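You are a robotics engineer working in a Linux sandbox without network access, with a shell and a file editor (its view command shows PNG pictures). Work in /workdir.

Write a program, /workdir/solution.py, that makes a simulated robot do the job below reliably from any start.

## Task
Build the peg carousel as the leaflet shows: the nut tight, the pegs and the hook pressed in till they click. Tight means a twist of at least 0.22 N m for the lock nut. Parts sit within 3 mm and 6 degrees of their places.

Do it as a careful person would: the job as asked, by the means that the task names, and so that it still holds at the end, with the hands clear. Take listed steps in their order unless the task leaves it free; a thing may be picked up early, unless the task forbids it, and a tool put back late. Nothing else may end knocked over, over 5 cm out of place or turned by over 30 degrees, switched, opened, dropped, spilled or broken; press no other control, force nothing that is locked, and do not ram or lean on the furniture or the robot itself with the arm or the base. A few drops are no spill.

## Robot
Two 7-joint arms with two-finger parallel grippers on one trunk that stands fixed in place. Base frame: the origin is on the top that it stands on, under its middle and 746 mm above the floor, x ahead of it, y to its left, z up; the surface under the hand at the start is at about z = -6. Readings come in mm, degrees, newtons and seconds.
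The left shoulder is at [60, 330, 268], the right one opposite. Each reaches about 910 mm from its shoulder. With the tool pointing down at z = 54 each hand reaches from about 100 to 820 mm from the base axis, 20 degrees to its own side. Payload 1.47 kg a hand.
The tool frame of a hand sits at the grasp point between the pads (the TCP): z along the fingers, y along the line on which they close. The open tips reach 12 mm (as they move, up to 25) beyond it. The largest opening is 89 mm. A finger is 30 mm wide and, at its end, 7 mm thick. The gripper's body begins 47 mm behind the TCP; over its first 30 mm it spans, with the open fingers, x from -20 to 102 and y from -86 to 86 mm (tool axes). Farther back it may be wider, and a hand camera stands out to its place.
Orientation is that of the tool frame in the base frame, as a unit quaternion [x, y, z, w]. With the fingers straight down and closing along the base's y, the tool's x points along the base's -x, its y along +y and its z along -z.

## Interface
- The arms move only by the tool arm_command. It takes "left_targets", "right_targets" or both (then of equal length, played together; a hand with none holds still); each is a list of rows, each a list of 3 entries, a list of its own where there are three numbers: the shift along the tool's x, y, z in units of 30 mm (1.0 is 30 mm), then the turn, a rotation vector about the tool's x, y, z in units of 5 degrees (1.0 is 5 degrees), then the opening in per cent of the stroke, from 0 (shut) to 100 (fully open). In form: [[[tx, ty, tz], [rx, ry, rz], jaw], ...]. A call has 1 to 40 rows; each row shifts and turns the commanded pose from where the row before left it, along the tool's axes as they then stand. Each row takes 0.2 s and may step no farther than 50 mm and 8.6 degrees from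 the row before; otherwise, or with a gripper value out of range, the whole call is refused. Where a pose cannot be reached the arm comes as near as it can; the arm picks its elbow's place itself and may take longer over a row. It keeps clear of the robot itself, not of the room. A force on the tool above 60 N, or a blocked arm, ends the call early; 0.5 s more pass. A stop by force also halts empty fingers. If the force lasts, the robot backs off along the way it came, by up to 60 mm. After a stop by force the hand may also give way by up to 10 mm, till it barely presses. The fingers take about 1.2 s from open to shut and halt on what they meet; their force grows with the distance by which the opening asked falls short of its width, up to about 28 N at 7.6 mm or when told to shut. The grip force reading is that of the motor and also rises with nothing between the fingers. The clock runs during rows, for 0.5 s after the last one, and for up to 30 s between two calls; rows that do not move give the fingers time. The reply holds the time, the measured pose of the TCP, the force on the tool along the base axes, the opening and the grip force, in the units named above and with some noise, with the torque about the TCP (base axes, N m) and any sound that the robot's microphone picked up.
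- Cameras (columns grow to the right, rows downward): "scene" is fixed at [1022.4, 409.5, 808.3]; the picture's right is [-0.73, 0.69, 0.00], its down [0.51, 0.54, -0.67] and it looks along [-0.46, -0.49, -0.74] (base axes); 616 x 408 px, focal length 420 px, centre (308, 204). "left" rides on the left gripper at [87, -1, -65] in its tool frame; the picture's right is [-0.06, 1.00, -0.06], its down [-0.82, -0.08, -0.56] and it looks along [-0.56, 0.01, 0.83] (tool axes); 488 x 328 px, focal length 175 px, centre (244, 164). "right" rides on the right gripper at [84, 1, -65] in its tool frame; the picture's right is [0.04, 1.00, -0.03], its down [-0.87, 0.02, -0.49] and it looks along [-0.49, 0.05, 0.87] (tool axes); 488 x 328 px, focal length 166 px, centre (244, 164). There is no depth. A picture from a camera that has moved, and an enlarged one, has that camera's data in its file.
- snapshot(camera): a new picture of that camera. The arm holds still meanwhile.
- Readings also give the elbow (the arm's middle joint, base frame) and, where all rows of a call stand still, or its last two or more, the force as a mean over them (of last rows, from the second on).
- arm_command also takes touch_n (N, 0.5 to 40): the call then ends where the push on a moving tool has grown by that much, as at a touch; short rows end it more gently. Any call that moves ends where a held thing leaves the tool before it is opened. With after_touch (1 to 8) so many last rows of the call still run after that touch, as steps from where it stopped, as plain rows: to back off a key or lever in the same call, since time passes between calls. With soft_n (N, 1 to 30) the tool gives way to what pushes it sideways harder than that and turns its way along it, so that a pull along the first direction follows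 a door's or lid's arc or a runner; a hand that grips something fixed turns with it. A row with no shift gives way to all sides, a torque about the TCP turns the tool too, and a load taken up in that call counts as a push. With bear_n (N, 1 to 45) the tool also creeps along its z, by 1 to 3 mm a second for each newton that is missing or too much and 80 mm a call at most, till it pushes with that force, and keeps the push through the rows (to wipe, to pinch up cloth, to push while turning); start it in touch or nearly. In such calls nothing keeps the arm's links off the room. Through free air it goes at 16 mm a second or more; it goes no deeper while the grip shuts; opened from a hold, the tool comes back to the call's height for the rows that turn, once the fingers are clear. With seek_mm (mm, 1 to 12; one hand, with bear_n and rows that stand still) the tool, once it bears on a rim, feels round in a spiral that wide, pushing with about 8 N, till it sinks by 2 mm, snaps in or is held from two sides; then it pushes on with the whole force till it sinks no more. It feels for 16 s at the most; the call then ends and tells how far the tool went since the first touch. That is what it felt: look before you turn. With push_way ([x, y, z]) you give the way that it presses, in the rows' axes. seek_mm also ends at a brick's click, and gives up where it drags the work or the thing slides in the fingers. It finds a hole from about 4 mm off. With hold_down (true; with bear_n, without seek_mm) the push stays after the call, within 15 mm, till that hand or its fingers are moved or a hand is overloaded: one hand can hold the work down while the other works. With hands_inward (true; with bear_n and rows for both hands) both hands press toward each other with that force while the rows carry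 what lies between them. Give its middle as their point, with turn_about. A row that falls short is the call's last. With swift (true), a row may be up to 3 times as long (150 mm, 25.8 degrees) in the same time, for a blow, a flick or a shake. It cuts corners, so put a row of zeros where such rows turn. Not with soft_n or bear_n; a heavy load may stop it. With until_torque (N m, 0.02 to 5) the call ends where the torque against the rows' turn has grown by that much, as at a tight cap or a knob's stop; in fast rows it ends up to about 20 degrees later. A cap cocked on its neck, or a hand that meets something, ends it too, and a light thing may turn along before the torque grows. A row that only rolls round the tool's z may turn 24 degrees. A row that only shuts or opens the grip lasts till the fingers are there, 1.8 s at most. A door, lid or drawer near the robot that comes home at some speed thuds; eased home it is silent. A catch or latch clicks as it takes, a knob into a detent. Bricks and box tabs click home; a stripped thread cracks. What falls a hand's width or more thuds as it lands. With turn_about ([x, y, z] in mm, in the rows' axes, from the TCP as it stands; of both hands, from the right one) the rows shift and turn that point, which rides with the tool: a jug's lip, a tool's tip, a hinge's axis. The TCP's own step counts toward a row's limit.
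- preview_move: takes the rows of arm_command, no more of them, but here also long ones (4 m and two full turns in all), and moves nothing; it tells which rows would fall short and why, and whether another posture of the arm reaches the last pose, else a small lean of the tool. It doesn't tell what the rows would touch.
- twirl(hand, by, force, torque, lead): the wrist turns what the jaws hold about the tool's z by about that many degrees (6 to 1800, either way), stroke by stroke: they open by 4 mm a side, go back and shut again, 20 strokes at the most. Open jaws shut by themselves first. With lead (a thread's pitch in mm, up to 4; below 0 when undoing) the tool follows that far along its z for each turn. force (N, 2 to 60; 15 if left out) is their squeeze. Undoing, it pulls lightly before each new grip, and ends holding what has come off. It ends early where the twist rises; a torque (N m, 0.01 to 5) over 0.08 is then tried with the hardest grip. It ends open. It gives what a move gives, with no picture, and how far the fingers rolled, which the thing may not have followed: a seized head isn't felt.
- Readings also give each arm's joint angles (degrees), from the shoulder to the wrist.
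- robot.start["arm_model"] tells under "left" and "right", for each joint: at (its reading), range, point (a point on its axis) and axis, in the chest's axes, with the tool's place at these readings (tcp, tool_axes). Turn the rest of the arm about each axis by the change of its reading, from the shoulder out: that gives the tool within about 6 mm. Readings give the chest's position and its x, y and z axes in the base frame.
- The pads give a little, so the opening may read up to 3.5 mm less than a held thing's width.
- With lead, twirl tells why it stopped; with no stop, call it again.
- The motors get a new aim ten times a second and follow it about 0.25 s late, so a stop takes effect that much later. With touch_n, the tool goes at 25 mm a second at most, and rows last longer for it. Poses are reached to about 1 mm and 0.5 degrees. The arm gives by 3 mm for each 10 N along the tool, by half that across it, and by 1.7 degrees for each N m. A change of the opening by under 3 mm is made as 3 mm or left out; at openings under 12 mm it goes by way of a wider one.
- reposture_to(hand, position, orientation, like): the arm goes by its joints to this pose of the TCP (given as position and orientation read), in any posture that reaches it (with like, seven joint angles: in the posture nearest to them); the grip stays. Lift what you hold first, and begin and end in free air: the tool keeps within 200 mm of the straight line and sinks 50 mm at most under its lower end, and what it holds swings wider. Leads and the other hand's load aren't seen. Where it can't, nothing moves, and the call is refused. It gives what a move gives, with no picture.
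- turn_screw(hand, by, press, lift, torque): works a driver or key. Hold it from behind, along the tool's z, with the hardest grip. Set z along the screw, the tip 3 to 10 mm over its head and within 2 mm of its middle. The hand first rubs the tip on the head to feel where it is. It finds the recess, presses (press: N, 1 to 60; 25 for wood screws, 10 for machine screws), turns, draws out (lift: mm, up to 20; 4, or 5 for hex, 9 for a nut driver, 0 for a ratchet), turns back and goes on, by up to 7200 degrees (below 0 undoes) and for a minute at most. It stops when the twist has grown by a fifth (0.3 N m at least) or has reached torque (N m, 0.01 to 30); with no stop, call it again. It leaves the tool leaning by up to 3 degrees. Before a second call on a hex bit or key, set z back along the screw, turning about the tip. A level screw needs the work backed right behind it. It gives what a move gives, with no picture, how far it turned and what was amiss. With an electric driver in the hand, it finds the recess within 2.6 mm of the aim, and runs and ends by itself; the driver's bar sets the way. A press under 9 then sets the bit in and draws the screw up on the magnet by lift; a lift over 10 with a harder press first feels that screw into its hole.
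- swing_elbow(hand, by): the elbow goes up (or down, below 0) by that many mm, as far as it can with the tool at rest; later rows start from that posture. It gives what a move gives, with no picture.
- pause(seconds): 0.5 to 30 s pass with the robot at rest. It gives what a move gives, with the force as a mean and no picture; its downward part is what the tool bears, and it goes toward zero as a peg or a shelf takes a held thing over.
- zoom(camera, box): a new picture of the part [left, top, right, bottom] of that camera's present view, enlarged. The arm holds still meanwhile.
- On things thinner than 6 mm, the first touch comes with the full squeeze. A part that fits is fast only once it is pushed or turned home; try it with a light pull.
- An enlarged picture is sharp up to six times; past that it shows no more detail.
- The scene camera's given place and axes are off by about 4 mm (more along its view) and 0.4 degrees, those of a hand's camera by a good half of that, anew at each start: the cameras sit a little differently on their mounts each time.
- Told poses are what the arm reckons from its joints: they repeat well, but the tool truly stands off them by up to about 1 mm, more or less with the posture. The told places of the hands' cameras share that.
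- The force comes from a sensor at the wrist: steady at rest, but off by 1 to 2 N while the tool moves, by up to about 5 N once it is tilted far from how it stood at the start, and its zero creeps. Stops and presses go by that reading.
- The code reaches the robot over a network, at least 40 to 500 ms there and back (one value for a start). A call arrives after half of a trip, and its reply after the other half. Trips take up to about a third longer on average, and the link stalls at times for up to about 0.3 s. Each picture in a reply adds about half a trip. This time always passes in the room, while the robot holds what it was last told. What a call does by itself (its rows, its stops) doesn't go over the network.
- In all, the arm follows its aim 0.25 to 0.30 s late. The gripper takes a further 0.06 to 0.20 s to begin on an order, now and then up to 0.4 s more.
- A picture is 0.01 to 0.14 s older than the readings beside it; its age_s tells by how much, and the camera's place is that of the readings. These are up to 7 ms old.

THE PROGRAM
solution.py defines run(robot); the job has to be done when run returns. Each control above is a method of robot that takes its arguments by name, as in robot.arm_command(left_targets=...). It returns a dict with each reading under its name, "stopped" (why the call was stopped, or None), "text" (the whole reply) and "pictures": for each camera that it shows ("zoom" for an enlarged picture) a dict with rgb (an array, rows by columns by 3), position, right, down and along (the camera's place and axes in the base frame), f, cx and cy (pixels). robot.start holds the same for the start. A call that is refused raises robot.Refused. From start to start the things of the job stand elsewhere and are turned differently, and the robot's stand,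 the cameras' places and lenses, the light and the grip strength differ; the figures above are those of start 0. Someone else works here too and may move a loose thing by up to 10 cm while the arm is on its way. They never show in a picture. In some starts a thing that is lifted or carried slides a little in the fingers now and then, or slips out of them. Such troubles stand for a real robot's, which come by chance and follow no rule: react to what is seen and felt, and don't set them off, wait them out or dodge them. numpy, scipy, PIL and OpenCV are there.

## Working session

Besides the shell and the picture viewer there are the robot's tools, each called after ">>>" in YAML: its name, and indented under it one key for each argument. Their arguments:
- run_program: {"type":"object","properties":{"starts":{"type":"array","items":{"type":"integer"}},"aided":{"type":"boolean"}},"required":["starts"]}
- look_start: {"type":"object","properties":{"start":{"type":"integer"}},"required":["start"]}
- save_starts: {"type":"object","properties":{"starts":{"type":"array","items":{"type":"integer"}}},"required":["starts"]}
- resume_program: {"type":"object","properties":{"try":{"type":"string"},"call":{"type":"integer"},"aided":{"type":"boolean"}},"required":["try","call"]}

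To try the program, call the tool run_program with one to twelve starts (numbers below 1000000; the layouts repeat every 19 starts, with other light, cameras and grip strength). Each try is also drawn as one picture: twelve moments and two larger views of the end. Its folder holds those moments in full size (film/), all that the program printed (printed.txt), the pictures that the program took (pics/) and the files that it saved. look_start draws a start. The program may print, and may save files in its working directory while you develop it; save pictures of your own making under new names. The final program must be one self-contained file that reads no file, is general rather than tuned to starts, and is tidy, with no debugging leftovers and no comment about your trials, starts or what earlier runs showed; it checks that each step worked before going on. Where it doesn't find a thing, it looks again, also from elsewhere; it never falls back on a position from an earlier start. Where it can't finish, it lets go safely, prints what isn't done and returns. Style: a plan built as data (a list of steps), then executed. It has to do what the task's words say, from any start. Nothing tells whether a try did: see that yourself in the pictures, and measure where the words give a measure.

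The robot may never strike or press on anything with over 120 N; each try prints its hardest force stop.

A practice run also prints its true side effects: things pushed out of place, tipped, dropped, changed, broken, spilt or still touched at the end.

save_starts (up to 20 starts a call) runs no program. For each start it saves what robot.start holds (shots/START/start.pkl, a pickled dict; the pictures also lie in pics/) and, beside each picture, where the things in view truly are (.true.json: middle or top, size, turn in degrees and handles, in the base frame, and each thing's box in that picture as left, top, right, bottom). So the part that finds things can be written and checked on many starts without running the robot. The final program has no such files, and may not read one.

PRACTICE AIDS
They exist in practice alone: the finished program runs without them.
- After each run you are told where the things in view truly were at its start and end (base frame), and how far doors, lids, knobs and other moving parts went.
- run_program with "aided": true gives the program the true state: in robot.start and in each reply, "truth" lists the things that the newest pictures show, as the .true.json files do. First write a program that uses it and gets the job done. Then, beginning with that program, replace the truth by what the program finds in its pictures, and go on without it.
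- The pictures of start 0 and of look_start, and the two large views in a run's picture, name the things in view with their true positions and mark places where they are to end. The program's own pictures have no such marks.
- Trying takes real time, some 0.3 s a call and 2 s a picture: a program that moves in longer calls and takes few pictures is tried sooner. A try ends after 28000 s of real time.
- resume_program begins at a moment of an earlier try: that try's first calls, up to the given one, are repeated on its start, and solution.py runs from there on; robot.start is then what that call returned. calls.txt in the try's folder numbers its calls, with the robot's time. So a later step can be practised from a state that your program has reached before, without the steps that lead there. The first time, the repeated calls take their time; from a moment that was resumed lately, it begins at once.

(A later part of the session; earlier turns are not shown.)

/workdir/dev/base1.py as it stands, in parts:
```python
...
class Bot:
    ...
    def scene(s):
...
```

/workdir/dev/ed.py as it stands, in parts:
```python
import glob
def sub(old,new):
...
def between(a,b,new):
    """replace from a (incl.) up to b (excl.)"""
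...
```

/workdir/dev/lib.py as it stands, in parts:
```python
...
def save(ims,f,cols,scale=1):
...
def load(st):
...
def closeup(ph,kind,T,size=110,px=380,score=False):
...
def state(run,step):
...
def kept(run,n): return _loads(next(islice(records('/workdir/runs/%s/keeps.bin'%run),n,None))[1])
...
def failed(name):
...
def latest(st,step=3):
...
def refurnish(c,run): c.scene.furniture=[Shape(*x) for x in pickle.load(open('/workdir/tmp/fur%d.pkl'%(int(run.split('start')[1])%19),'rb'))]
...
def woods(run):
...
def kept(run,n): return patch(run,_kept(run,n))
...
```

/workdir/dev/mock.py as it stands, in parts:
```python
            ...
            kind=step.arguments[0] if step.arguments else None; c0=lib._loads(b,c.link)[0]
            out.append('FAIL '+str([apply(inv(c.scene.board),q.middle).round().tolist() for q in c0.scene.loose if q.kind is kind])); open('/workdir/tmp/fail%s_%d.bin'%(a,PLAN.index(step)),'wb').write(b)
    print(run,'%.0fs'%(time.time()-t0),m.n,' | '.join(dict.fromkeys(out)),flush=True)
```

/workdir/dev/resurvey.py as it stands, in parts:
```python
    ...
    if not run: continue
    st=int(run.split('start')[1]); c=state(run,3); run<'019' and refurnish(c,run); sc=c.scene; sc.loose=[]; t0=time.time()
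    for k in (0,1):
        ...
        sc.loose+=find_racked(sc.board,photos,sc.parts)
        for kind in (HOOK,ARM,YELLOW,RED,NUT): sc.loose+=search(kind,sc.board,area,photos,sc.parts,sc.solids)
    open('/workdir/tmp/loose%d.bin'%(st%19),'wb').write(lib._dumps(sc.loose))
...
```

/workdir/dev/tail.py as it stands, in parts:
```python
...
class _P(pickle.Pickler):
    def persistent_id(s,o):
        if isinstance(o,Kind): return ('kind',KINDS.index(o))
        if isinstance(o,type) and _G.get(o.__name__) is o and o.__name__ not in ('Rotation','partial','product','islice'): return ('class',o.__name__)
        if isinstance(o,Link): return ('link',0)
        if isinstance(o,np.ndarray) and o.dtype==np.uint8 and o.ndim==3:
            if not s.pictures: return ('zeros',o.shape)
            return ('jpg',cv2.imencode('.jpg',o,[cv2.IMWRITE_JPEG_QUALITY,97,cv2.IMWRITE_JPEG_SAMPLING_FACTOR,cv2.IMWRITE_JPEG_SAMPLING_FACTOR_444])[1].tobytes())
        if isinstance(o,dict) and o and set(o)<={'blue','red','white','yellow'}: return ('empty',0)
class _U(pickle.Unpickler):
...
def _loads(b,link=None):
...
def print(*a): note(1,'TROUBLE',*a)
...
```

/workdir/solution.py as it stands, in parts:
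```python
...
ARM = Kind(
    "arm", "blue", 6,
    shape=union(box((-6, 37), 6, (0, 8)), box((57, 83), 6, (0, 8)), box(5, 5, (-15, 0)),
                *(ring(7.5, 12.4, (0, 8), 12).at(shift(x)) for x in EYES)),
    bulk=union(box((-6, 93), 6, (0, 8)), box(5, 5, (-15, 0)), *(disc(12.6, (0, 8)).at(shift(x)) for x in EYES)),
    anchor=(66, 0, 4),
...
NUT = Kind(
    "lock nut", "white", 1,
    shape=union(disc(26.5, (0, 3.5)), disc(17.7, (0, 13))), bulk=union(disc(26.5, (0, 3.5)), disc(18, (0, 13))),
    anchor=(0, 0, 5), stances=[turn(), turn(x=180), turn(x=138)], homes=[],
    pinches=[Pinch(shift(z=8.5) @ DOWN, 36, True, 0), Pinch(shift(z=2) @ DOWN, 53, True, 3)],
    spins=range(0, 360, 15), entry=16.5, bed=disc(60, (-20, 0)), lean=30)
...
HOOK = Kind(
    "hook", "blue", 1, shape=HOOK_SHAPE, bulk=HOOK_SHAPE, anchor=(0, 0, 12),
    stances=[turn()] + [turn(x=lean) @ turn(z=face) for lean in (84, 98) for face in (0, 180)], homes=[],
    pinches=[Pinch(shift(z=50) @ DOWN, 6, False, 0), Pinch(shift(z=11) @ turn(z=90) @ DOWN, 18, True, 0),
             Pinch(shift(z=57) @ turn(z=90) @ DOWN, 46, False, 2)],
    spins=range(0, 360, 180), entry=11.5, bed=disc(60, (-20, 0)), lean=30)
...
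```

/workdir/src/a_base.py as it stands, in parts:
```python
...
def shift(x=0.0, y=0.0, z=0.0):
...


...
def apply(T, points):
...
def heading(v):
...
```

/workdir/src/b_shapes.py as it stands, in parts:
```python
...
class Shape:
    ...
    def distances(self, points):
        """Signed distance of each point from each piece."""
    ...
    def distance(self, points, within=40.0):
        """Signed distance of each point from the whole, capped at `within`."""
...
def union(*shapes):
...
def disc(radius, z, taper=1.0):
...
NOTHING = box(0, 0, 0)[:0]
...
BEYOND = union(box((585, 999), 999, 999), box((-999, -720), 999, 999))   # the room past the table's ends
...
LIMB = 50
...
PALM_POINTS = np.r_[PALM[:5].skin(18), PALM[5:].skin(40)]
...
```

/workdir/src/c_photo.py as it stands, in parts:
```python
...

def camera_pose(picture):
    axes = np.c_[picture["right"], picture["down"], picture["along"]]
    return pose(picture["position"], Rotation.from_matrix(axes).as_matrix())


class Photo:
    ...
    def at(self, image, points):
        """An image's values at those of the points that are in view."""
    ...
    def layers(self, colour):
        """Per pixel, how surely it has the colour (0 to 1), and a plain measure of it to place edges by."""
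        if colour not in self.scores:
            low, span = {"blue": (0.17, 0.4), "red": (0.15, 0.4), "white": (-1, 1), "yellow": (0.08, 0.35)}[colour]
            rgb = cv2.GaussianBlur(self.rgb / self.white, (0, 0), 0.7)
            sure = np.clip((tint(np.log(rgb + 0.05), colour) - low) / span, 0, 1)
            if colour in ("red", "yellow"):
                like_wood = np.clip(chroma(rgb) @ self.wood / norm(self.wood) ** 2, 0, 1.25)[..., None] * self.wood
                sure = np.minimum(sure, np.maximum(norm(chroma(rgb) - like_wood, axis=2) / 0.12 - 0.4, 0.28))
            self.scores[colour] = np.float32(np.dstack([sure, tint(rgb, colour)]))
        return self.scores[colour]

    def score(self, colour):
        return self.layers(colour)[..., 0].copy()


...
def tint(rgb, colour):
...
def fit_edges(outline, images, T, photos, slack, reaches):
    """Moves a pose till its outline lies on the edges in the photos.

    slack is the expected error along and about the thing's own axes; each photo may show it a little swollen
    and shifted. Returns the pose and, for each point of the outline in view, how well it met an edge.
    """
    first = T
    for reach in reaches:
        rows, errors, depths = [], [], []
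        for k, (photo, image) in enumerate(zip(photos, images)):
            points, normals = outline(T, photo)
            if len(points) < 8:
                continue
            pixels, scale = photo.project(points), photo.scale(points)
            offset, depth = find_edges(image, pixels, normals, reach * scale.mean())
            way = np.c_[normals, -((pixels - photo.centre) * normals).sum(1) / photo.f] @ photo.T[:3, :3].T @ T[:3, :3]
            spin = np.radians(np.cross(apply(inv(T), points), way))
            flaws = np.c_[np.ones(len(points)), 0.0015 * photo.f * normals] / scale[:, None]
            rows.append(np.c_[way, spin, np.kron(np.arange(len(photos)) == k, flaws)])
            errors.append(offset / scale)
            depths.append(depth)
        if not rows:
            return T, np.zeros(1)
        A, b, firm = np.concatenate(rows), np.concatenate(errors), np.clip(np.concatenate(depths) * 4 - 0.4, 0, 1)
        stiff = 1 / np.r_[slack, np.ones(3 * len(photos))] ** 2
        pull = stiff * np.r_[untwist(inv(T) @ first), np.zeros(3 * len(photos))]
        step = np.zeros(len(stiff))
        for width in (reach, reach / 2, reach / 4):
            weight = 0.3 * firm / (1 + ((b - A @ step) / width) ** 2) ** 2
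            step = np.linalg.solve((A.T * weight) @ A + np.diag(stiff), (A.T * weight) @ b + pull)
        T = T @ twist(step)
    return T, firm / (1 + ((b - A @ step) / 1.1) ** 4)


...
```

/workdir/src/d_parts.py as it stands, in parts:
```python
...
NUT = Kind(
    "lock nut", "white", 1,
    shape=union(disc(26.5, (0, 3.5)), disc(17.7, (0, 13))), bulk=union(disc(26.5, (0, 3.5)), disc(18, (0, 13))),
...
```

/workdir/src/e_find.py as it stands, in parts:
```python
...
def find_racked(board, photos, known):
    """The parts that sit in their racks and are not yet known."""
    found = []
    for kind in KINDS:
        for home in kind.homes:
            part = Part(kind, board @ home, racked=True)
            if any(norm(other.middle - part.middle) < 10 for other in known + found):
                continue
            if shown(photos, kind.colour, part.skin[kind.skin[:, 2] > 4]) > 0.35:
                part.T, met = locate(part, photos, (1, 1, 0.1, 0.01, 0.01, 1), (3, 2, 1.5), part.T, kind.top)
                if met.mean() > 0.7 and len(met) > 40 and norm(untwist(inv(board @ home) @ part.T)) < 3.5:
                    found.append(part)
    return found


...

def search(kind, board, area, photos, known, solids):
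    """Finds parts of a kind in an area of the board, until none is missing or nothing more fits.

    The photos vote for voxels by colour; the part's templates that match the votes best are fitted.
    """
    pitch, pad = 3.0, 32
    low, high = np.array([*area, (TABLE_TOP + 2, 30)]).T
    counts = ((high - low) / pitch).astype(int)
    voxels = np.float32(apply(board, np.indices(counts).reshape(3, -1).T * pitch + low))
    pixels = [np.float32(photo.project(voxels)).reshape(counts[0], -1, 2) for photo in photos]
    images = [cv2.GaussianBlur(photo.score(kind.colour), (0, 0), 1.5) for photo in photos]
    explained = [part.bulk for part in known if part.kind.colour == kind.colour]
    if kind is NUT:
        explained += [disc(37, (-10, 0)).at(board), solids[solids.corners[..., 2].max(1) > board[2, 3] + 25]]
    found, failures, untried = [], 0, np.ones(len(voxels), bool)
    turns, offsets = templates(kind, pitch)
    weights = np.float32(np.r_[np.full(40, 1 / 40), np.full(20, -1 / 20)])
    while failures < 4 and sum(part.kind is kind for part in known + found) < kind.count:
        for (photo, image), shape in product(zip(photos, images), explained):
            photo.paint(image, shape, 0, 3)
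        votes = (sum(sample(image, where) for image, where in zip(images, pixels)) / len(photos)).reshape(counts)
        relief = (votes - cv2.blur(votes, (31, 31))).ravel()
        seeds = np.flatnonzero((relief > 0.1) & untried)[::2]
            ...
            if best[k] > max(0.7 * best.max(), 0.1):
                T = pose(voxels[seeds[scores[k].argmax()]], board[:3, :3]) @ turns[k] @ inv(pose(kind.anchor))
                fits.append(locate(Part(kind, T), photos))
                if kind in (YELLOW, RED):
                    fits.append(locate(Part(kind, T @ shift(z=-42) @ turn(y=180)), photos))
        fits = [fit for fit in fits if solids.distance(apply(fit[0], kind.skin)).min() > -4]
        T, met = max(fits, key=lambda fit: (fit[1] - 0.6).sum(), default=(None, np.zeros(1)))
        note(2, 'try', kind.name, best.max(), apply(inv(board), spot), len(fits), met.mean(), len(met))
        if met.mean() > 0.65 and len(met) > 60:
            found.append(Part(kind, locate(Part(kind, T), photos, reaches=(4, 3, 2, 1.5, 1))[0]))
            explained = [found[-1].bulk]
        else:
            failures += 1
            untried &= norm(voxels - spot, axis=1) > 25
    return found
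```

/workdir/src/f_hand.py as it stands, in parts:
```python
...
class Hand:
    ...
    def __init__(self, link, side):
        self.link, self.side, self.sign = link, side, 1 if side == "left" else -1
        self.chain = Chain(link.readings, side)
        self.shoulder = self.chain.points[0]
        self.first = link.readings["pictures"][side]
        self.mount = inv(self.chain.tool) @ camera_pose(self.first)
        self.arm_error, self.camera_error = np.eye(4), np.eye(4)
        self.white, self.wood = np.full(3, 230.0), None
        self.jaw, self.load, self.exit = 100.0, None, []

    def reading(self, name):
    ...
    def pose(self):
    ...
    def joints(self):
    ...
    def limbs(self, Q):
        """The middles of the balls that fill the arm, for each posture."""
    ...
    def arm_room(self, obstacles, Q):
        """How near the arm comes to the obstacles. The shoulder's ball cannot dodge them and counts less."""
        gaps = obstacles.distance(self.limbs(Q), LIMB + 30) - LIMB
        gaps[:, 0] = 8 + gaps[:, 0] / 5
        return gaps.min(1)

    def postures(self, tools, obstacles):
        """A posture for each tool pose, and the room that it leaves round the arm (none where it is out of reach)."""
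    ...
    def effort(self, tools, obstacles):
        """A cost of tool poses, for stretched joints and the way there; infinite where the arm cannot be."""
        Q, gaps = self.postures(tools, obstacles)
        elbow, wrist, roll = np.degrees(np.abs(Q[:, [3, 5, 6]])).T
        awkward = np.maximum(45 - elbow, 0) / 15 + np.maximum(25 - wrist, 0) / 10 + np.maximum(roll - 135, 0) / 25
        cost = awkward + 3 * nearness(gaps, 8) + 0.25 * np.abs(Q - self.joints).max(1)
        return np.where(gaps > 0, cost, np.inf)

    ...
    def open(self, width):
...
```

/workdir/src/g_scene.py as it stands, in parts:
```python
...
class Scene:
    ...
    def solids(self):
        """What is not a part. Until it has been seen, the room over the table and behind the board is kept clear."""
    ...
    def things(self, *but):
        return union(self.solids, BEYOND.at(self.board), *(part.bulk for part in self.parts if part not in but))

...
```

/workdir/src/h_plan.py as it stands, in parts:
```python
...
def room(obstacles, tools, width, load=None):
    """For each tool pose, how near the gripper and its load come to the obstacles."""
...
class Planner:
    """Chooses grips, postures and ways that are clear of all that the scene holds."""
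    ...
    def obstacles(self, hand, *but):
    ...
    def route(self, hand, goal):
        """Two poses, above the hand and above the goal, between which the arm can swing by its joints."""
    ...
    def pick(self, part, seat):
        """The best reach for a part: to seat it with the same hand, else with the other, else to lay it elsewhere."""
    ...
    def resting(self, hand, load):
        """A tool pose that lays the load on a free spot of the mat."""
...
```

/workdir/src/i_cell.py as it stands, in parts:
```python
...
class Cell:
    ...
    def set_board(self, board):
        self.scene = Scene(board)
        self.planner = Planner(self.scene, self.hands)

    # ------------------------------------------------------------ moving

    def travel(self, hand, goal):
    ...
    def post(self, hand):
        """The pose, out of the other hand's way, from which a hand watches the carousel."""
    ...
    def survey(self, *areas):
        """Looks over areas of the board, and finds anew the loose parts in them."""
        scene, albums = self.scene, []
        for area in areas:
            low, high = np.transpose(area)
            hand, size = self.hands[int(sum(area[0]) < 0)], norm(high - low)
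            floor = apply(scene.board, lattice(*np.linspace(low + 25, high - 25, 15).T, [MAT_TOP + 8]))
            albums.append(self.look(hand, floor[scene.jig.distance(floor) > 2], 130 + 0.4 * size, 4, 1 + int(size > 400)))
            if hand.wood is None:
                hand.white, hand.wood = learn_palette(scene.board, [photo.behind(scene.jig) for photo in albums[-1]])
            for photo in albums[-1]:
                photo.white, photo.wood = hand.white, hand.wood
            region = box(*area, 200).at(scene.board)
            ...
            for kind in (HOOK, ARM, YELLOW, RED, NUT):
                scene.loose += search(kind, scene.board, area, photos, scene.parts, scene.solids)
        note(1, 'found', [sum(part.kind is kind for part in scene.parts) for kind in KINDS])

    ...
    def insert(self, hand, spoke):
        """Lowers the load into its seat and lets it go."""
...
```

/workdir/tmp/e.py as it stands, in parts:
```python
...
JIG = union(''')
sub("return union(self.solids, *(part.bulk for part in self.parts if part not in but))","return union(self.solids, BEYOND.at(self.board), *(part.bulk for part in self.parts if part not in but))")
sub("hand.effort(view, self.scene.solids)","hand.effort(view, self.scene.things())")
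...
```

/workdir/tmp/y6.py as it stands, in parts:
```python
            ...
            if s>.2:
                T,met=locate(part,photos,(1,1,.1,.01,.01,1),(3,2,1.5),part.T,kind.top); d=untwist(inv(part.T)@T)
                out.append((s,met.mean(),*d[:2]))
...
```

```bash
cd /workdir && export OMP_NUM_THREADS=1 OPENBLAS_NUM_THREADS=1 && pkill -f mock.py; cat > tmp/r1.py <<'E'
import sys; sys.path.insert(0,'/workdir/dev')
from lib import *
c=failed('3_14'); B=c.scene.board
for h in c.hands:
    o=c.planner.obstacles(h)
    print(h.side,apply(inv(B),h.pose[:3,3]),(inv(B)@h.pose)[:3,2],np.degrees(h.joints),h.load and h.load.kind.name,h.width,len(h.exit),'room',room(o,h.pose,h.width,h.load),h.arm_room(o,h.joints[None]),h.postures(h.pose,o)[1], o.distance(h.limbs(h.joints[None]),99)-LIMB)
    p=c.post(h); print('  post',apply(inv(B),p[:3,3]),room(o,p,h.width),h.postures(p,o)[1])
    try: c.planner.route(h,p); print('ok')
    except Trouble as t: print(t)
E
python tmp/r1.py; cat > tmp/y8.py <<'E'
import sys; sys.path.insert(0,'/workdir/dev')
import lib
from lib import *
run=sys.argv[1]; area,photos,sc=kept(run,int(sys.argv[2])); X,Y,S=map(float,sys.argv[3:6])
loose=lib._loads(open('/workdir/tmp/loose%d.bin'%(int(run.split('start')[1])%19),'rb').read())
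q=min(loose,key=lambda q:norm(apply(inv(sc.board),q.middle)-(X,Y,-50)))
print(q.kind.name,apply(inv(sc.board),q.middle))
save([closeup(p,q.kind,q.T,S,330) for p in photos],'a.png',4)
E
python tmp/y8.py 017_start16 0 230 -115 200
```

```text
left [351.64 -69.68  31.6 ] [-0.63  0.07 -0.77] [-15.48  16.71   2.07 123.38  45.39  59.32  47.03] yellow peg 20 0 room [1.1] [14.] [14.] [[49.   49.   49.   49.   49.   49.   49.   49.   31.13 20.52 49.   49.   49.   42.13 38.3  49.   16.06]]
  post [ 287.4  -107.27  263.18] [20.] [14.]
ok
right [-304.54  -20.65  257.52] [ 0.61  0.04 -0.79] [-18.77  16.78   1.32  84.69  32.4   98.06  59.58] None 28 0 room [20.] [14.] [14.] [[40.83 43.33 49.   49.   49.   49.   49.   49.   49.   49.   49.   49.   49.   49.   49.   49.   49.  ]]
  post [-304.54  -20.65  257.52] [20.] [14.]
ok
yellow peg [ 208.73 -111.75  -52.2 ]
```

View /workdir/tmp/a.png

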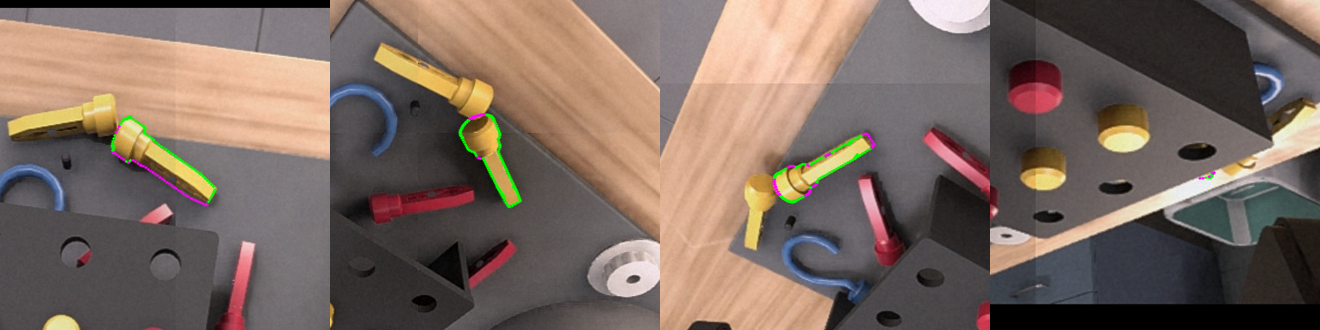

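```bash
cd /workdir && export OMP_NUM_THREADS=1 OPENBLAS_NUM_THREADS=1 && python - <<'E'
import sys; sys.path.insert(0,'dev')
from ed import *
sub('''    first = T
    for reach in reaches:''','''    first, step = T, np.zeros(6 + 3 * len(photos))
    for reach in reaches:''')
sub('''        step = np.zeros(len(stiff))
''','''        step[:6] = 0
''')
sub('''def search(kind, board, area, photos, known, solids):''','''def search(kind, scene, area, photos):''')
sub('''    pitch, pad = 3.0, 32
''','''    board, known, solids, pitch, pad = scene.board, scene.parts, scene.solids, 3.0, 32
''')
sub('''    explained = [part.bulk for part in known if part.kind.colour == kind.colour]
    if kind is NUT:
        explained += [disc(37, (-10, 0)).at(board), solids[solids.corners[..., 2].max(1) > board[2, 3] + 25]]
''','''    explained = [part.bulk for part in known if part.kind.colour == kind.colour] + scene.furniture
    if kind is NUT:
        explained.append(disc(37, (-10, 0)).at(board))
''')
sub('''search(kind, scene.board, area, photos, scene.parts, scene.solids)''','''search(kind, scene, area, photos)''')
sub('''(1, 1, 0.1, 0.01, 0.01, 1), (3, 2, 1.5), part.T, kind.top)''','''(1, 1, 0.1, 0.01, 0.01, 1), (4, 3, 2, 1.5), part.T, kind.top)''')
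E
sed -i 's/search(kind,sc.board,area,photos,sc.parts,sc.solids)/search(kind,sc,area,photos)/' dev/resurvey.py; sed -i 's/,(3,2,1.5),part.T/,(4,3,2,1.5),part.T/' tmp/y6.py
python tmp/y6.py | grep -v "^  " & V=1 timeout 560 python dev/resurvey.py > tmp/o.txt; grep -v "^try" tmp/o.txt; grep "^try" tmp/o.txt | awk '{print $2, $(NF-1)}' | sort | awk '$2>0.35&&$2<0.85{a[$1]=a[$1]" "$2}END{for(k in a)print k,a[k]}'
```

```text
015_start0 10 shown 0.67 met [0.87 0.88 0.95] d [-0.08 -0.63] 0.7
015_start1 6 shown 0.76 met [0.92 0.93 0.95] d [0.01 0.07] 0.1
017_start2 8 shown 0.77 met [0.92 0.92 0.97] d [-0.2  -0.01] 0.4
017_start3 7 shown 0.79 met [0.9  0.9  0.95] d [0.35 0.07] 0.4
017_start4 8 shown 0.73 met [0.92 0.92 0.98] d [-0.03  0.32] 0.4
017_start5 9 shown 0.78 met [0.92 0.92 0.97] d [-0.12 -0.04] 0.3
015_start6 9 shown 0.6 met [0.88 0.91 0.98] d [ 0.26 -0.27] 0.4
017_start7 10 shown 0.77 met [0.91 0.92 0.97] d [-0.05  0.29] 0.3
017_start8 9 shown 0.59 met [0.87 0.91 0.97] d [-0.16 -0.43] 0.5
017_start9 8 shown 0.77 met [0.94 0.96 0.97] d [-0.22 -0.21] 0.4
017_start10 9 shown 0.55 met [0.7  0.7  0.79] d [0.28 0.67] 0.8
015_start11 9 shown 0.76 met [0.94 0.95 0.98] d [ 0.53 -0.08] 0.6
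017_start13 9 shown 0.65 met [0.86 0.86 0.94] d [-0.54 -0.29] 0.7
015_start14 8 shown 0.63 met [0.76 0.76 0.84] d [0.23 0.08] 0.3
017_start15 9 shown 0.59 met [0.78 0.82 0.91] d [-0.04  0.17] 0.3
017_start16 8 shown 0.65 met [0.82 0.86 0.94] d [-0.2   0.85] 0.9
015_start17 8 shown 0.78 met [0.88 0.9  0.96] d [0.68 0.1 ] 0.7
015_start0 7s [6, 1, 6, 6, 1] [2, 4, 6]
015_start1 7s [6, 1, 6, 6, 1] [3, 3, 3]
017_start2 5s [6, 1, 6, 6, 1] [4, 5, 3]
017_start3 7s [6, 1, 6, 6, 1] [3, 3, 4]
017_start4 7s [6, 1, 6, 6, 1] [3, 4, 4]
017_start5 7s [6, 1, 6, 6, 1] [2, 5, 4]
015_start6 8s [6, 1, 6, 6, 1] [1, 5, 4]
017_start7 6s [6, 1, 6, 6, 1] [2, 6, 4]
017_start8 5s [6, 1, 6, 6, 1] [3, 4, 5]
017_start9 7s [6, 1, 6, 6, 1] [2, 3, 5]
017_start10 3s [6, 1, 6, 6, 1] [6, 5, 4]
015_start11 8s [6, 0, 6, 6, 1] [0, 4, 5]
017_start13 7s [6, 1, 6, 6, 1] [2, 4, 5]
015_start14 7s [6, 1, 6, 6, 1] [2, 4, 4]
017_start15 6s [6, 1, 6, 6, 1] [1, 5, 4]
017_start16 7s [6, 1, 5, 6, 1] [4, 4, 4]
015_start17 5s [6, 1, 6, 6, 1] [2, 4, 4]
lock  0.38 0.56 0.74 0.84
red  0.73 0.75 0.78 0.78 0.8 0.81 0.81 0.83 0.83 0.83 0.83 0.83 0.84 0.84 0.84 0.84
hook  0.68 0.71 0.73 0.79 0.82
yellow  0.63 0.64 0.74 0.74 0.75 0.77 0.78 0.78 0.79 0.8 0.8 0.8 0.8 0.81 0.81 0.82 0.82 0.82 0.83 0.83 0.84 0.84
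arm  0.37 0.39 0.39 0.39 0.41 0.72 0.73 0.76 0.76 0.77 0.78 0.79 0.79 0.79 0.8 0.8 0.8 0.8 0.81 0.81 0.81 0.82 0.83 0.83 0.83 0.83 0.83 0.84 0.84 0.84 0.84 0.84
```

```bash
cd /workdir && export OMP_NUM_THREADS=1 OPENBLAS_NUM_THREADS=1 && sed -i 's/0.0015 \* photo.f/0.003 * photo.f/' src/c_photo.py && V=1 python dev/resurvey.py 11 14 15 16 | grep -v "try arm\|try hook\|try red"; cat > tmp/y9.py <<'E'
import sys; sys.path.insert(0,'/workdir/dev')
import lib
from lib import *
ims=[]
for st in (11,14,15):
    run=latest(st)
    loose=lib._loads(open('/workdir/tmp/loose%d.bin'%st,'rb').read())+state(run,3).scene.loose
    q=next(q for q in loose if q.kind is NUT); B=state(run,3).scene.board; m=apply(inv(B),q.middle); print(st,m,q.T[:3,2])
    area,photos,sc=kept(run,int(m[0]<0))
    ims+=[closeup(p,q.kind,q.T,130,300) for p in photos]
save(ims,'a.png',4)
E
python tmp/y9.py
```

```text
try yellow peg 0.71 [ 297. -124.  -49.] 12 0.79 400
try yellow peg 0.56 [228. 149. -58.] 6 0.91 351
try lock nut 0.36 [138.  17. -37.] 4 0.6 378
try lock nut 0.3 [ 48. -94.  -7.] 5 0.28 516
try lock nut 0.29 [ -6. 119. -58.] 1 0.12 364
try lock nut 0.27 [147.  -1. -58.] 0 0.0 1
try lock nut 0.33 [   8. -121.  -40.] 4 0.25 392
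try lock nut 0.33 [-247. -109.  -55.] 1 0.19 586
try lock nut 0.33 [  8. 125. -58.] 0 0.0 1
try lock nut 0.3 [ 14. -97.  -4.] 4 0.2 558
015_start11 8s [6, 0, 6, 6, 1] [0, 4, 5]
try yellow peg 0.63 [ 252. -100.  -49.] 5 0.84 351
try yellow peg 0.43 [153.  86. -55.] 4 0.84 222
try lock nut 0.53 [  84. -139.  -55.] 3 0.81 580
015_start14 7s [6, 1, 6, 6, 1] [2, 4, 4]
try yellow peg 0.71 [ 216. -115.  -49.] 5 0.92 391
try lock nut 0.39 [126.  26. -52.] 4 0.89 403
017_start15 7s [6, 1, 6, 6, 1] [1, 5, 4]
try yellow peg 0.72 [ 237. -127.  -49.] 7 0.67 464
try yellow peg 0.65 [ 216. -115.  -49.] 5 0.75 425
try lock nut 0.54 [  75. -106.  -49.] 4 0.92 531
017_start16 6s [6, 1, 6, 6, 1] [4, 4, 4]
11 [147.03  10.81 -51.37] [0.01 0.02 1.  ]
14 [  83.88 -139.78  -54.85] [0.4  0.11 0.91]
15 [120.49  23.99 -53.  ] [0.01 0.01 1.  ]
```

View /workdir/tmp/a.png

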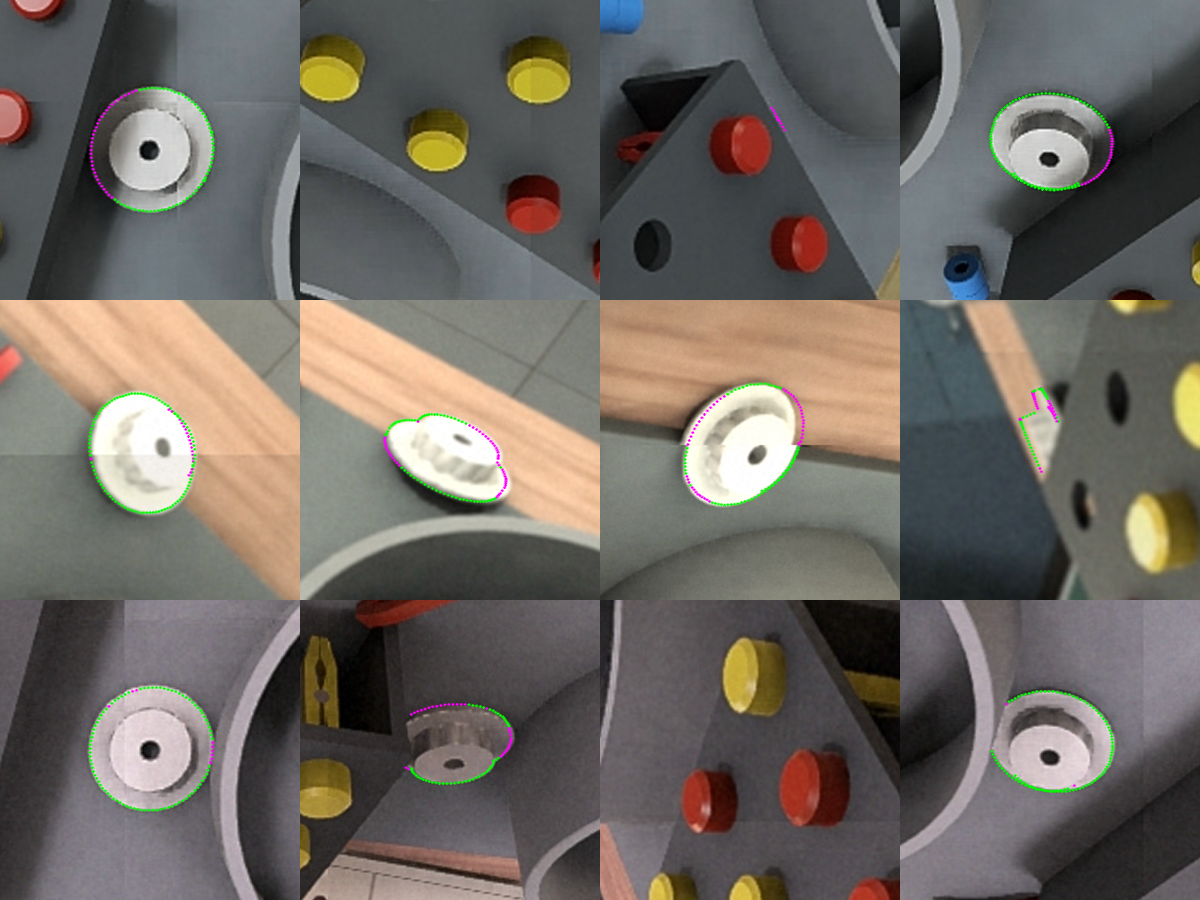

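```bash
cd /workdir && ls runs/015_start14/pics | head -50 | tr '\n' ' '; cat runs/015_start14/pics/$(ls runs/015_start14/pics | grep json | sed -n 20p); python - <<'E'
import glob,json,numpy as np
np.set_printoptions(suppress=True,precision=3,linewidth=150)
for run in ('015_start14','017_start10','017_start16'):
    fs=sorted(f for f in glob.glob('runs/%s/pics/*.json'%run) if 'true' not in f); prev=None; print(run,len(fs))
    for f in fs[:32]:
        j=json.load(open(f))
        k=[x for x in j if 'pos' in x or 'place' in x]
        if not k: continue
        p=np.array(j[k[0]]); a=np.array(j['along'])
        if prev is not None and np.linalg.norm(p-prev[0])<10: print('  ',f[-16:],p-prev[0],np.degrees(np.linalg.norm(a-prev[1])).round(3),j.get('age_s'))
        prev=(p,a)
E
grep -n -A14 "STEP 2 " runs/015_start14/log.txt | cut -c1-170
```

```text
000_left.json 000_left.png 000_right.json 000_right.png 000_scene.json 000_scene.png 001_zoom.json 001_zoom.png 006_zoom.json 006_zoom.png 008_zoom.json 008_zoom.png 011_zoom.json 011_zoom.png 013_zoom.json 013_zoom.png 016_zoom.json 016_zoom.png 018_zoom.json 018_zoom.png 020_zoom.json 020_zoom.png 023_zoom.json 023_zoom.png 025_zoom.json 025_zoom.png 028_zoom.json 028_zoom.png 031_zoom.json 031_zoom.png 032_zoom.json 032_zoom.png 033_zoom.json 033_zoom.png 034_zoom.json 034_zoom.png 037_zoom.json 037_zoom.png 038_zoom.json 038_zoom.png 039_zoom.json 039_zoom.png 040_zoom.json 040_zoom.png 042_zoom.json 042_zoom.png 043_zoom.json 043_zoom.png 044_zoom.json 044_zoom.png {"position": [342.8, 170.7, 342.0], "right": [0.8105, -0.5849, -0.0321], "down": [-0.5152, -0.6858, -0.514], "along": [0.2787, 0.4331, -0.8572], "f": 433.3, "cx": 4.9, "cy": 212.8, "age_s": 0.054}015_start14 126
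   cs/032_zoom.json [0. 0. 0.] 0.029 0.032
   cs/033_zoom.json [ 0.   0.  -0.1] 0.016 0.055
   cs/034_zoom.json [0.  0.1 0. ] 0.014 0.035
   cs/038_zoom.json [0.1 0.  0. ] 0.034 0.054
   cs/039_zoom.json [0.1 0.1 0. ] 0.024 0.035
   cs/040_zoom.json [0. 0. 0.] 0.026 0.025
   cs/043_zoom.json [-0.3 -0.6 -0.6] 0.116 0.027
   cs/044_zoom.json [ 0.   0.  -1.4] 0.203 0.05
   cs/045_zoom.json [-0.1  0.3 -0.1] 0.008 0.041
   cs/049_zoom.json [ 0.1  0.1 -0.1] 0.031 0.052
   cs/050_zoom.json [0. 0. 0.] 0.026 0.033
   cs/051_zoom.json [0.  0.1 0. ] 0.018 0.046
   cs/056_zoom.json [0.  0.1 0. ] 0.013 0.034
017_start10 706
   cs/033_zoom.json [0.3 0.2 0.1] 0.067 0.031
   cs/034_zoom.json [0.1 0.1 0. ] 0.021 0.044
   cs/035_zoom.json [-0.1  0.   0. ] 0.006 0.028
   cs/039_zoom.json [ 0.2 -0.2  0. ] 0.06 0.03
   cs/040_zoom.json [ 0.  -0.1  0. ] 0.014 0.024
   cs/041_zoom.json [0.  0.1 0. ] 0.0 0.037
   cs/044_zoom.json [-0.1 -0.2 -0.4] 0.027 0.036
   cs/045_zoom.json [-0.1  0.1  0. ] 0.0 0.03
   cs/047_zoom.json [0.  0.  0.1] 0.008 0.033
   cs/050_zoom.json [ 0.  -0.1  0.1] 0.008 0.025
   cs/051_zoom.json [0.1 0.  0. ] 0.006 0.052
   cs/053_zoom.json [0. 0. 0.] 0.0 0.045
   cs/058_zoom.json [ 0.1 -0.2  0. ] 0.042 0.04
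017_start16 439
   cs/032_zoom.json [0.3 0.2 0.1] 0.054 0.035
   cs/033_zoom.json [ 0.  -0.1  0. ] 0.006 0.041
   cs/034_zoom.json [ 0.   0.  -0.1] 0.006 0.051
   cs/038_zoom.json [-0.1 -0.3 -0.1] 0.036 0.05
   cs/039_zoom.json [-0.1  0.   0.1] 0.01 0.033
   cs/040_zoom.json [0. 0. 0.] 0.0 0.039
   cs/043_zoom.json [ 0.3  0.4 -0.1] 0.046 0.022
   cs/044_zoom.json [0.1 0.1 0.1] 0.01 0.039
   cs/045_zoom.json [ 0.   0.  -0.1] 0.008 0.038
   cs/049_zoom.json [0.  0.1 0. ] 0.026 0.04
   cs/050_zoom.json [0.1 0.  0.1] 0.013 0.046
   cs/051_zoom.json [0. 0. 0.] 0.0 0.049
   cs/056_zoom.json [ 0.2 -0.1  0. ] 0.044 0.053
27:  36   23   ==== STEP 2 find the parts t 37.80
28-  36   24       arm_co r 1  [572.7 -150.3 325.8] F [0.20 -0.10 1.70] Tz 0.02 w 88.70 J   
29-  38   25       repost l 0  [446.5 360.4 290.7] F [0.00 0.10 0.20] Tz -0.01 w 88.70 J [4, -25, 1, 135, -23, 62, 75]  
30-  42   30       repost l 0  [349.4 192.2 235.4] F [-0.50 0.30 0.90] Tz -0.10 w 88.70 J [58, -7, 3, 139, -49, 94, 140]  
31-  46   35       repost l 0  [625.8 451.0 187.8] F [-0.10 0.20 0.20] Tz 0.02 w 88.70 J [-16, 46, 3, 54, 4, 101, 16]  
32-  59   40       repost l 0  [252.0 483.6 162.2] F [0.00 -0.70 0.20] Tz 0.02 w 88.70 J [-67, 3, -5, 139, 33, 95, 131]  
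33-  83   45       repost l 0  [561.8 446.5 323.8] F [0.00 -0.10 -0.10] Tz 0.00 w 88.70 J [-28, 26, 1, 70, 29, 107, 53]  
34-  95   46       repost r 0  [472.7 45.9 297.3] F [-1.20 1.10 -0.50] Tz 0.02 w 88.70 J [51, 23, 1, 76, -24, 90, 115]  
35- 111   51       repost r 0  [540.6 -252.3 240.2] F [0.40 0.50 0.30] Tz 0.01 w 88.70 J [5, 2, 0, 112, 11, 64, 90]  
36- 116   56       repost r 0  [690.6 -206.3 218.3] F [-0.80 0.50 1.70] Tz -0.08 w 88.70 J [-10, 53, 9, 53, 43, 95, -53]  
37- 122   61       repost r 0  [418.2 118.4 194.8] F [-1.00 1.00 -0.50] Tz 0.01 w 88.70 J [59, 30, 0, 80, -20, 80, -55]  
38- 124   65   survey ((-30, 420), (-205, 240)) #0
39- 124   65     try hook 0.79 [312.0 -94.0 -49.0] 7 0.68 835
40- 125   65     try arm 0.22 [33.0 -181.0 20.0] 12 0.24 1028
41- 125   65     try arm 0.20 [-12.0 -139.0 8.00] 13 0.13 878
```

```bash
cd /workdir && export OMP_NUM_THREADS=1 OPENBLAS_NUM_THREADS=1 && python - <<'E'
import sys; sys.path.insert(0,'dev')
from ed import *
between('''        """Per pixel, how surely it has the colour''','''            if colour in ("red", "yellow"):''','''        """Per pixel, how surely it has the colour, and a plain measure of it to place edges by."""
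        if colour not in self.scores:
            rgb = cv2.GaussianBlur(self.rgb / self.white, (0, 0), 0.7)
            sure = np.interp(tint(np.log(rgb + 0.05), colour), *SURENESS[colour])
''')
sub('''        return self.layers(colour)[..., 0].copy()''','''        return np.maximum(self.layers(colour)[..., 0], 0)''')
sub('''def camera_pose(picture):''','''# For each colour: a range of tints, and how surely they count as that colour. Pale is white that may lie in shadow.
SURENESS = {"blue": ((0.17, 0.57), (0, 1)), "red": ((0.15, 0.55), (0, 1)), "yellow": ((0.08, 0.43), (0, 1)),
            "white": ((-1, 0), (0, 1)), "pale": ((-1.7, 0), (-0.7, 1))}


def camera_pose(picture):''')
sub('''"lock nut", "white", 1''','''"lock nut", "pale", 1''')
sub("""{'blue','red','white','yellow'}""","""{'blue','red','white','yellow','pale'}""")
E
cat > tmp/y10.py <<'E'
import sys; sys.path.insert(0,'/workdir/dev')
import lib
for k in lib.KINDS: k.count+=1
exec(open('/workdir/dev/resurvey.py').read())
E
(V=1 timeout 560 python tmp/y10.py 0 1 2 3 4 5 6 7 8 > tmp/o1.txt &  V=1 timeout 560 python tmp/y10.py 9 10 11 13 14 15 16 17 > tmp/o2.txt; wait); cat tmp/o1.txt tmp/o2.txt > tmp/o.txt; grep -v "^try" tmp/o.txt; grep "^try" tmp/o.txt | awk '{print $2, $(NF-1)}' | sort | awk '$2>0.42&&$2<0.8{a[$1]=a[$1]" "$2}END{for(k in a)print k,a[k]}'
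```

```text
015_start0 15s [6, 1, 6, 6, 1] [2, 4, 6]
015_start1 11s [6, 1, 6, 6, 1] [3, 3, 3]
017_start2 10s [6, 1, 6, 6, 1] [4, 5, 3]
017_start3 11s [6, 1, 6, 6, 1] [3, 3, 4]
017_start4 11s [6, 1, 6, 6, 1] [3, 4, 4]
017_start5 14s [6, 1, 6, 6, 1] [2, 5, 4]
015_start6 12s [6, 1, 6, 6, 1] [1, 5, 4]
017_start7 12s [6, 1, 6, 6, 1] [2, 6, 4]
017_start8 8s [6, 1, 6, 6, 1] [3, 4, 5]
017_start9 12s [6, 1, 6, 6, 1] [2, 3, 5]
017_start10 10s [6, 1, 6, 6, 1] [6, 5, 4]
015_start11 13s [6, 1, 6, 6, 1] [0, 4, 5]
017_start13 15s [6, 1, 6, 6, 1] [2, 4, 5]
015_start14 12s [6, 1, 6, 6, 1] [2, 4, 4]
017_start15 11s [6, 1, 6, 6, 1] [1, 5, 4]
017_start16 11s [6, 1, 6, 6, 1] [4, 4, 4]
015_start17 9s [6, 1, 6, 6, 1] [2, 4, 4]
lock  0.71
red  0.55 0.73 0.76 0.79
hook  0.69 0.73 0.73
yellow  0.67 0.74 0.75 0.76 0.78 0.79
arm  0.73 0.73 0.76 0.76 0.77 0.78 0.79 0.79 0.79
```

```bash
cd /workdir && export OMP_NUM_THREADS=1 OPENBLAS_NUM_THREADS=1 && sed -i 's/met.mean() > 0.65 and len(met) > 60/met.mean() > 0.6 and len(met) > 60/; s/met.mean() > 0.7 and len(met) > 40/met.mean() > 0.63 and len(met) > 40/' src/e_find.py && cat >> tmp/r1.py <<'E'
h=c.hands[0]; o=c.planner.obstacles(h)
pts=apply(h.pose,PALM_POINTS); d=o.distances(pts); i,j=np.unravel_index(d.argmin(),d.shape); print(i,o.halves[i],PALM_POINTS[j])
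tool=c.planner.resting(h,h.load); g=shift(z=60)@tool; print(apply(inv(B),g[:3,3]),(inv(B)@g)[:3,2],np.degrees(h.postures(g,o)[0]),room(o,g,h.width,h.load))
try: c.planner.route(h,g); print('ok')
except Trouble as t: print(t)
E
python tmp/r1.py | tail -3
```

```text
37 [207. 999. 999.] [  47.43  -15.81 -300.  ]
[ 154.57 -140.72   34.29] [-0.26  0.45 -0.86] [[ 9.52 49.6   2.5  66.08 21.19 85.92 45.54]] [20.]
the left arm has no free way
```

```bash
cd /workdir && export OMP_NUM_THREADS=1 OPENBLAS_NUM_THREADS=1 && python - <<'E'
import sys; sys.path.insert(0,'dev')
from ed import *
sub('''        return union(self.solids, BEYOND.at(self.board), *(part.bulk''','''        return union(self.solids, *(part.bulk''')
sub('''        self.jaw, self.load, self.exit = 100.0, None, []
''','''        self.jaw, self.load, self.exit, self.walls = 100.0, None, [], NOTHING
''')
sub('''        gaps = obstacles.distance(self.limbs(Q), LIMB + 30) - LIMB
        gaps[:, 0] = 8 + gaps[:, 0] / 5
        return gaps.min(1)
''','''        limbs = self.limbs(Q)
        gaps = obstacles.distance(limbs, LIMB + 30) - LIMB
        gaps[:, 0] = 9 + gaps[:, 0] / 5
        return np.minimum(gaps, 2 + (self.walls.distance(limbs, LIMB + 60) - LIMB) / 6).min(1)
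''')
sub('''        return np.where(gaps > 0, cost, np.inf)''','''        return np.where(gaps > 2, cost, np.inf)''')
sub('''        self.planner = Planner(self.scene, self.hands)
''','''        self.planner = Planner(self.scene, self.hands)
        for hand in self.hands:
            hand.walls = BEYOND.at(board)
''')
E
python - <<'E'
s=open('dev/lib.py').read()
s+='''
_state=state
def state(run,step):
    c=_state(run,step)
    if run<'019' and c.scene:
        for h in c.hands:
            h.walls=BEYOND.at(c.scene.board)
            if step>2: h.wood=woods(run)[float(h.white[0])]
    return c
def fresh(st):
    run=latest(st); c=state(run,3)
    if run<'019': refurnish(c,run); c.scene.loose=_loads(open('/workdir/tmp/loose%d.bin'%st,'rb').read())
    return c
'''
open('dev/lib.py','w').write(s)
s=open('dev/mock.py').read()
s=s.replace("c=state(run,3); run<'019' and refurnish(c,run);","c=state(run,3) if '_' in a else fresh(int(a));")
s=s.replace(".write(b)\n",".write(b)\n            if sum('FAIL' in o for o in out)>2: break\n")
open('dev/mock.py','w').write(s)
E
cat > tmp/h1.py <<'E'
import sys; sys.path.insert(0,'/workdir/dev')
from lib import *
for st in map(int,sys.argv[1:]):
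    if not latest(st): continue
    c=fresh(st); sc=c.scene; iB=inv(sc.board)
    while True:
        ok=[q for q in sc.loose if q.racked and q.kind is not ARM] or [q for q in sc.loose if c.planner.pick(q,None)]
        if not ok: break
        sc.loose=[q for q in sc.loose if q not in ok]
    for q in sc.loose:
        ends={ARM:[(0,0,4),(93,0,4)],HOOK:[(0,0,0),(0,0,77)],NUT:[(0,0,0),(0,0,13)]}.get(q.kind,[(0,0,12),(0,0,-54)])
        print(st,q.kind.name,apply(iB@q.T,ends).round().tolist(),(iB@q.T)[:3,2],sc.board[:3,3],heading(sc.board[:,0]).round(1),flush=True)
E
python dev/resurvey.py 0 1 2 3 4 5 6 7 8 >/dev/null & python dev/resurvey.py 9 10 11 13 14 15 16 17 > /dev/null; wait; python tmp/h1.py 0 1 2 3 4 5 6 7 8 & python tmp/h1.py 9 10 11 13 14 15 16 17; wait
```

```text
11 hook [[166.0, -76.0, -49.0], [226.0, -124.0, -56.0]] [ 0.78 -0.62 -0.09] [ 507.95 -157.22   71.54] 77.2
11 yellow peg [[241.0, 173.0, -62.0], [210.0, 116.0, -51.0]] [ 0.48  0.86 -0.16] [ 507.95 -157.22   71.54] 77.2
6 red peg [[229.0, -53.0, -43.0], [287.0, -27.0, -26.0]] [-0.89 -0.38 -0.24] [ 506.83 -116.56   64.72] 75.3
7 arm [[-377.0, -150.0, -65.0], [-339.0, -66.0, -59.0]] [ 0.53 -0.18 -0.83] [541.02 101.    65.03] 98.8
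16 hook [[298.0, -25.0, -48.0], [288.0, -101.0, -56.0]] [-0.13 -0.99 -0.11] [468.13 -86.72  67.35] 84.4
17 yellow peg [[277.0, -27.0, -49.0], [216.0, -51.0, -51.0]] [0.93 0.36 0.04] [515.45 -23.21  66.48] 87.6
```

```bash
cd /workdir && export OMP_NUM_THREADS=1 OPENBLAS_NUM_THREADS=1 && cat > tmp/h2.py <<'E'
import sys; sys.path.insert(0,'/workdir/dev')
from lib import *
ims=[]
for st,X,Y in eval(sys.argv[1]):
    c=fresh(st); q=min((q for q in c.scene.loose if not q.racked),key=lambda q:norm(apply(inv(c.scene.board),q.middle)-(X,Y,-50)))
    area,photos,sc=kept(latest(st),int(X<0))
    ims+=[closeup(p,q.kind,q.T,190,280) for p in photos]
save(ims,'a.png',4)
E
python tmp/h2.py "[(11,197,-101),(11,226,144),(6,250,-40),(7,-360,-104),(17,246,-40)]"
```

```text
(no output)
```

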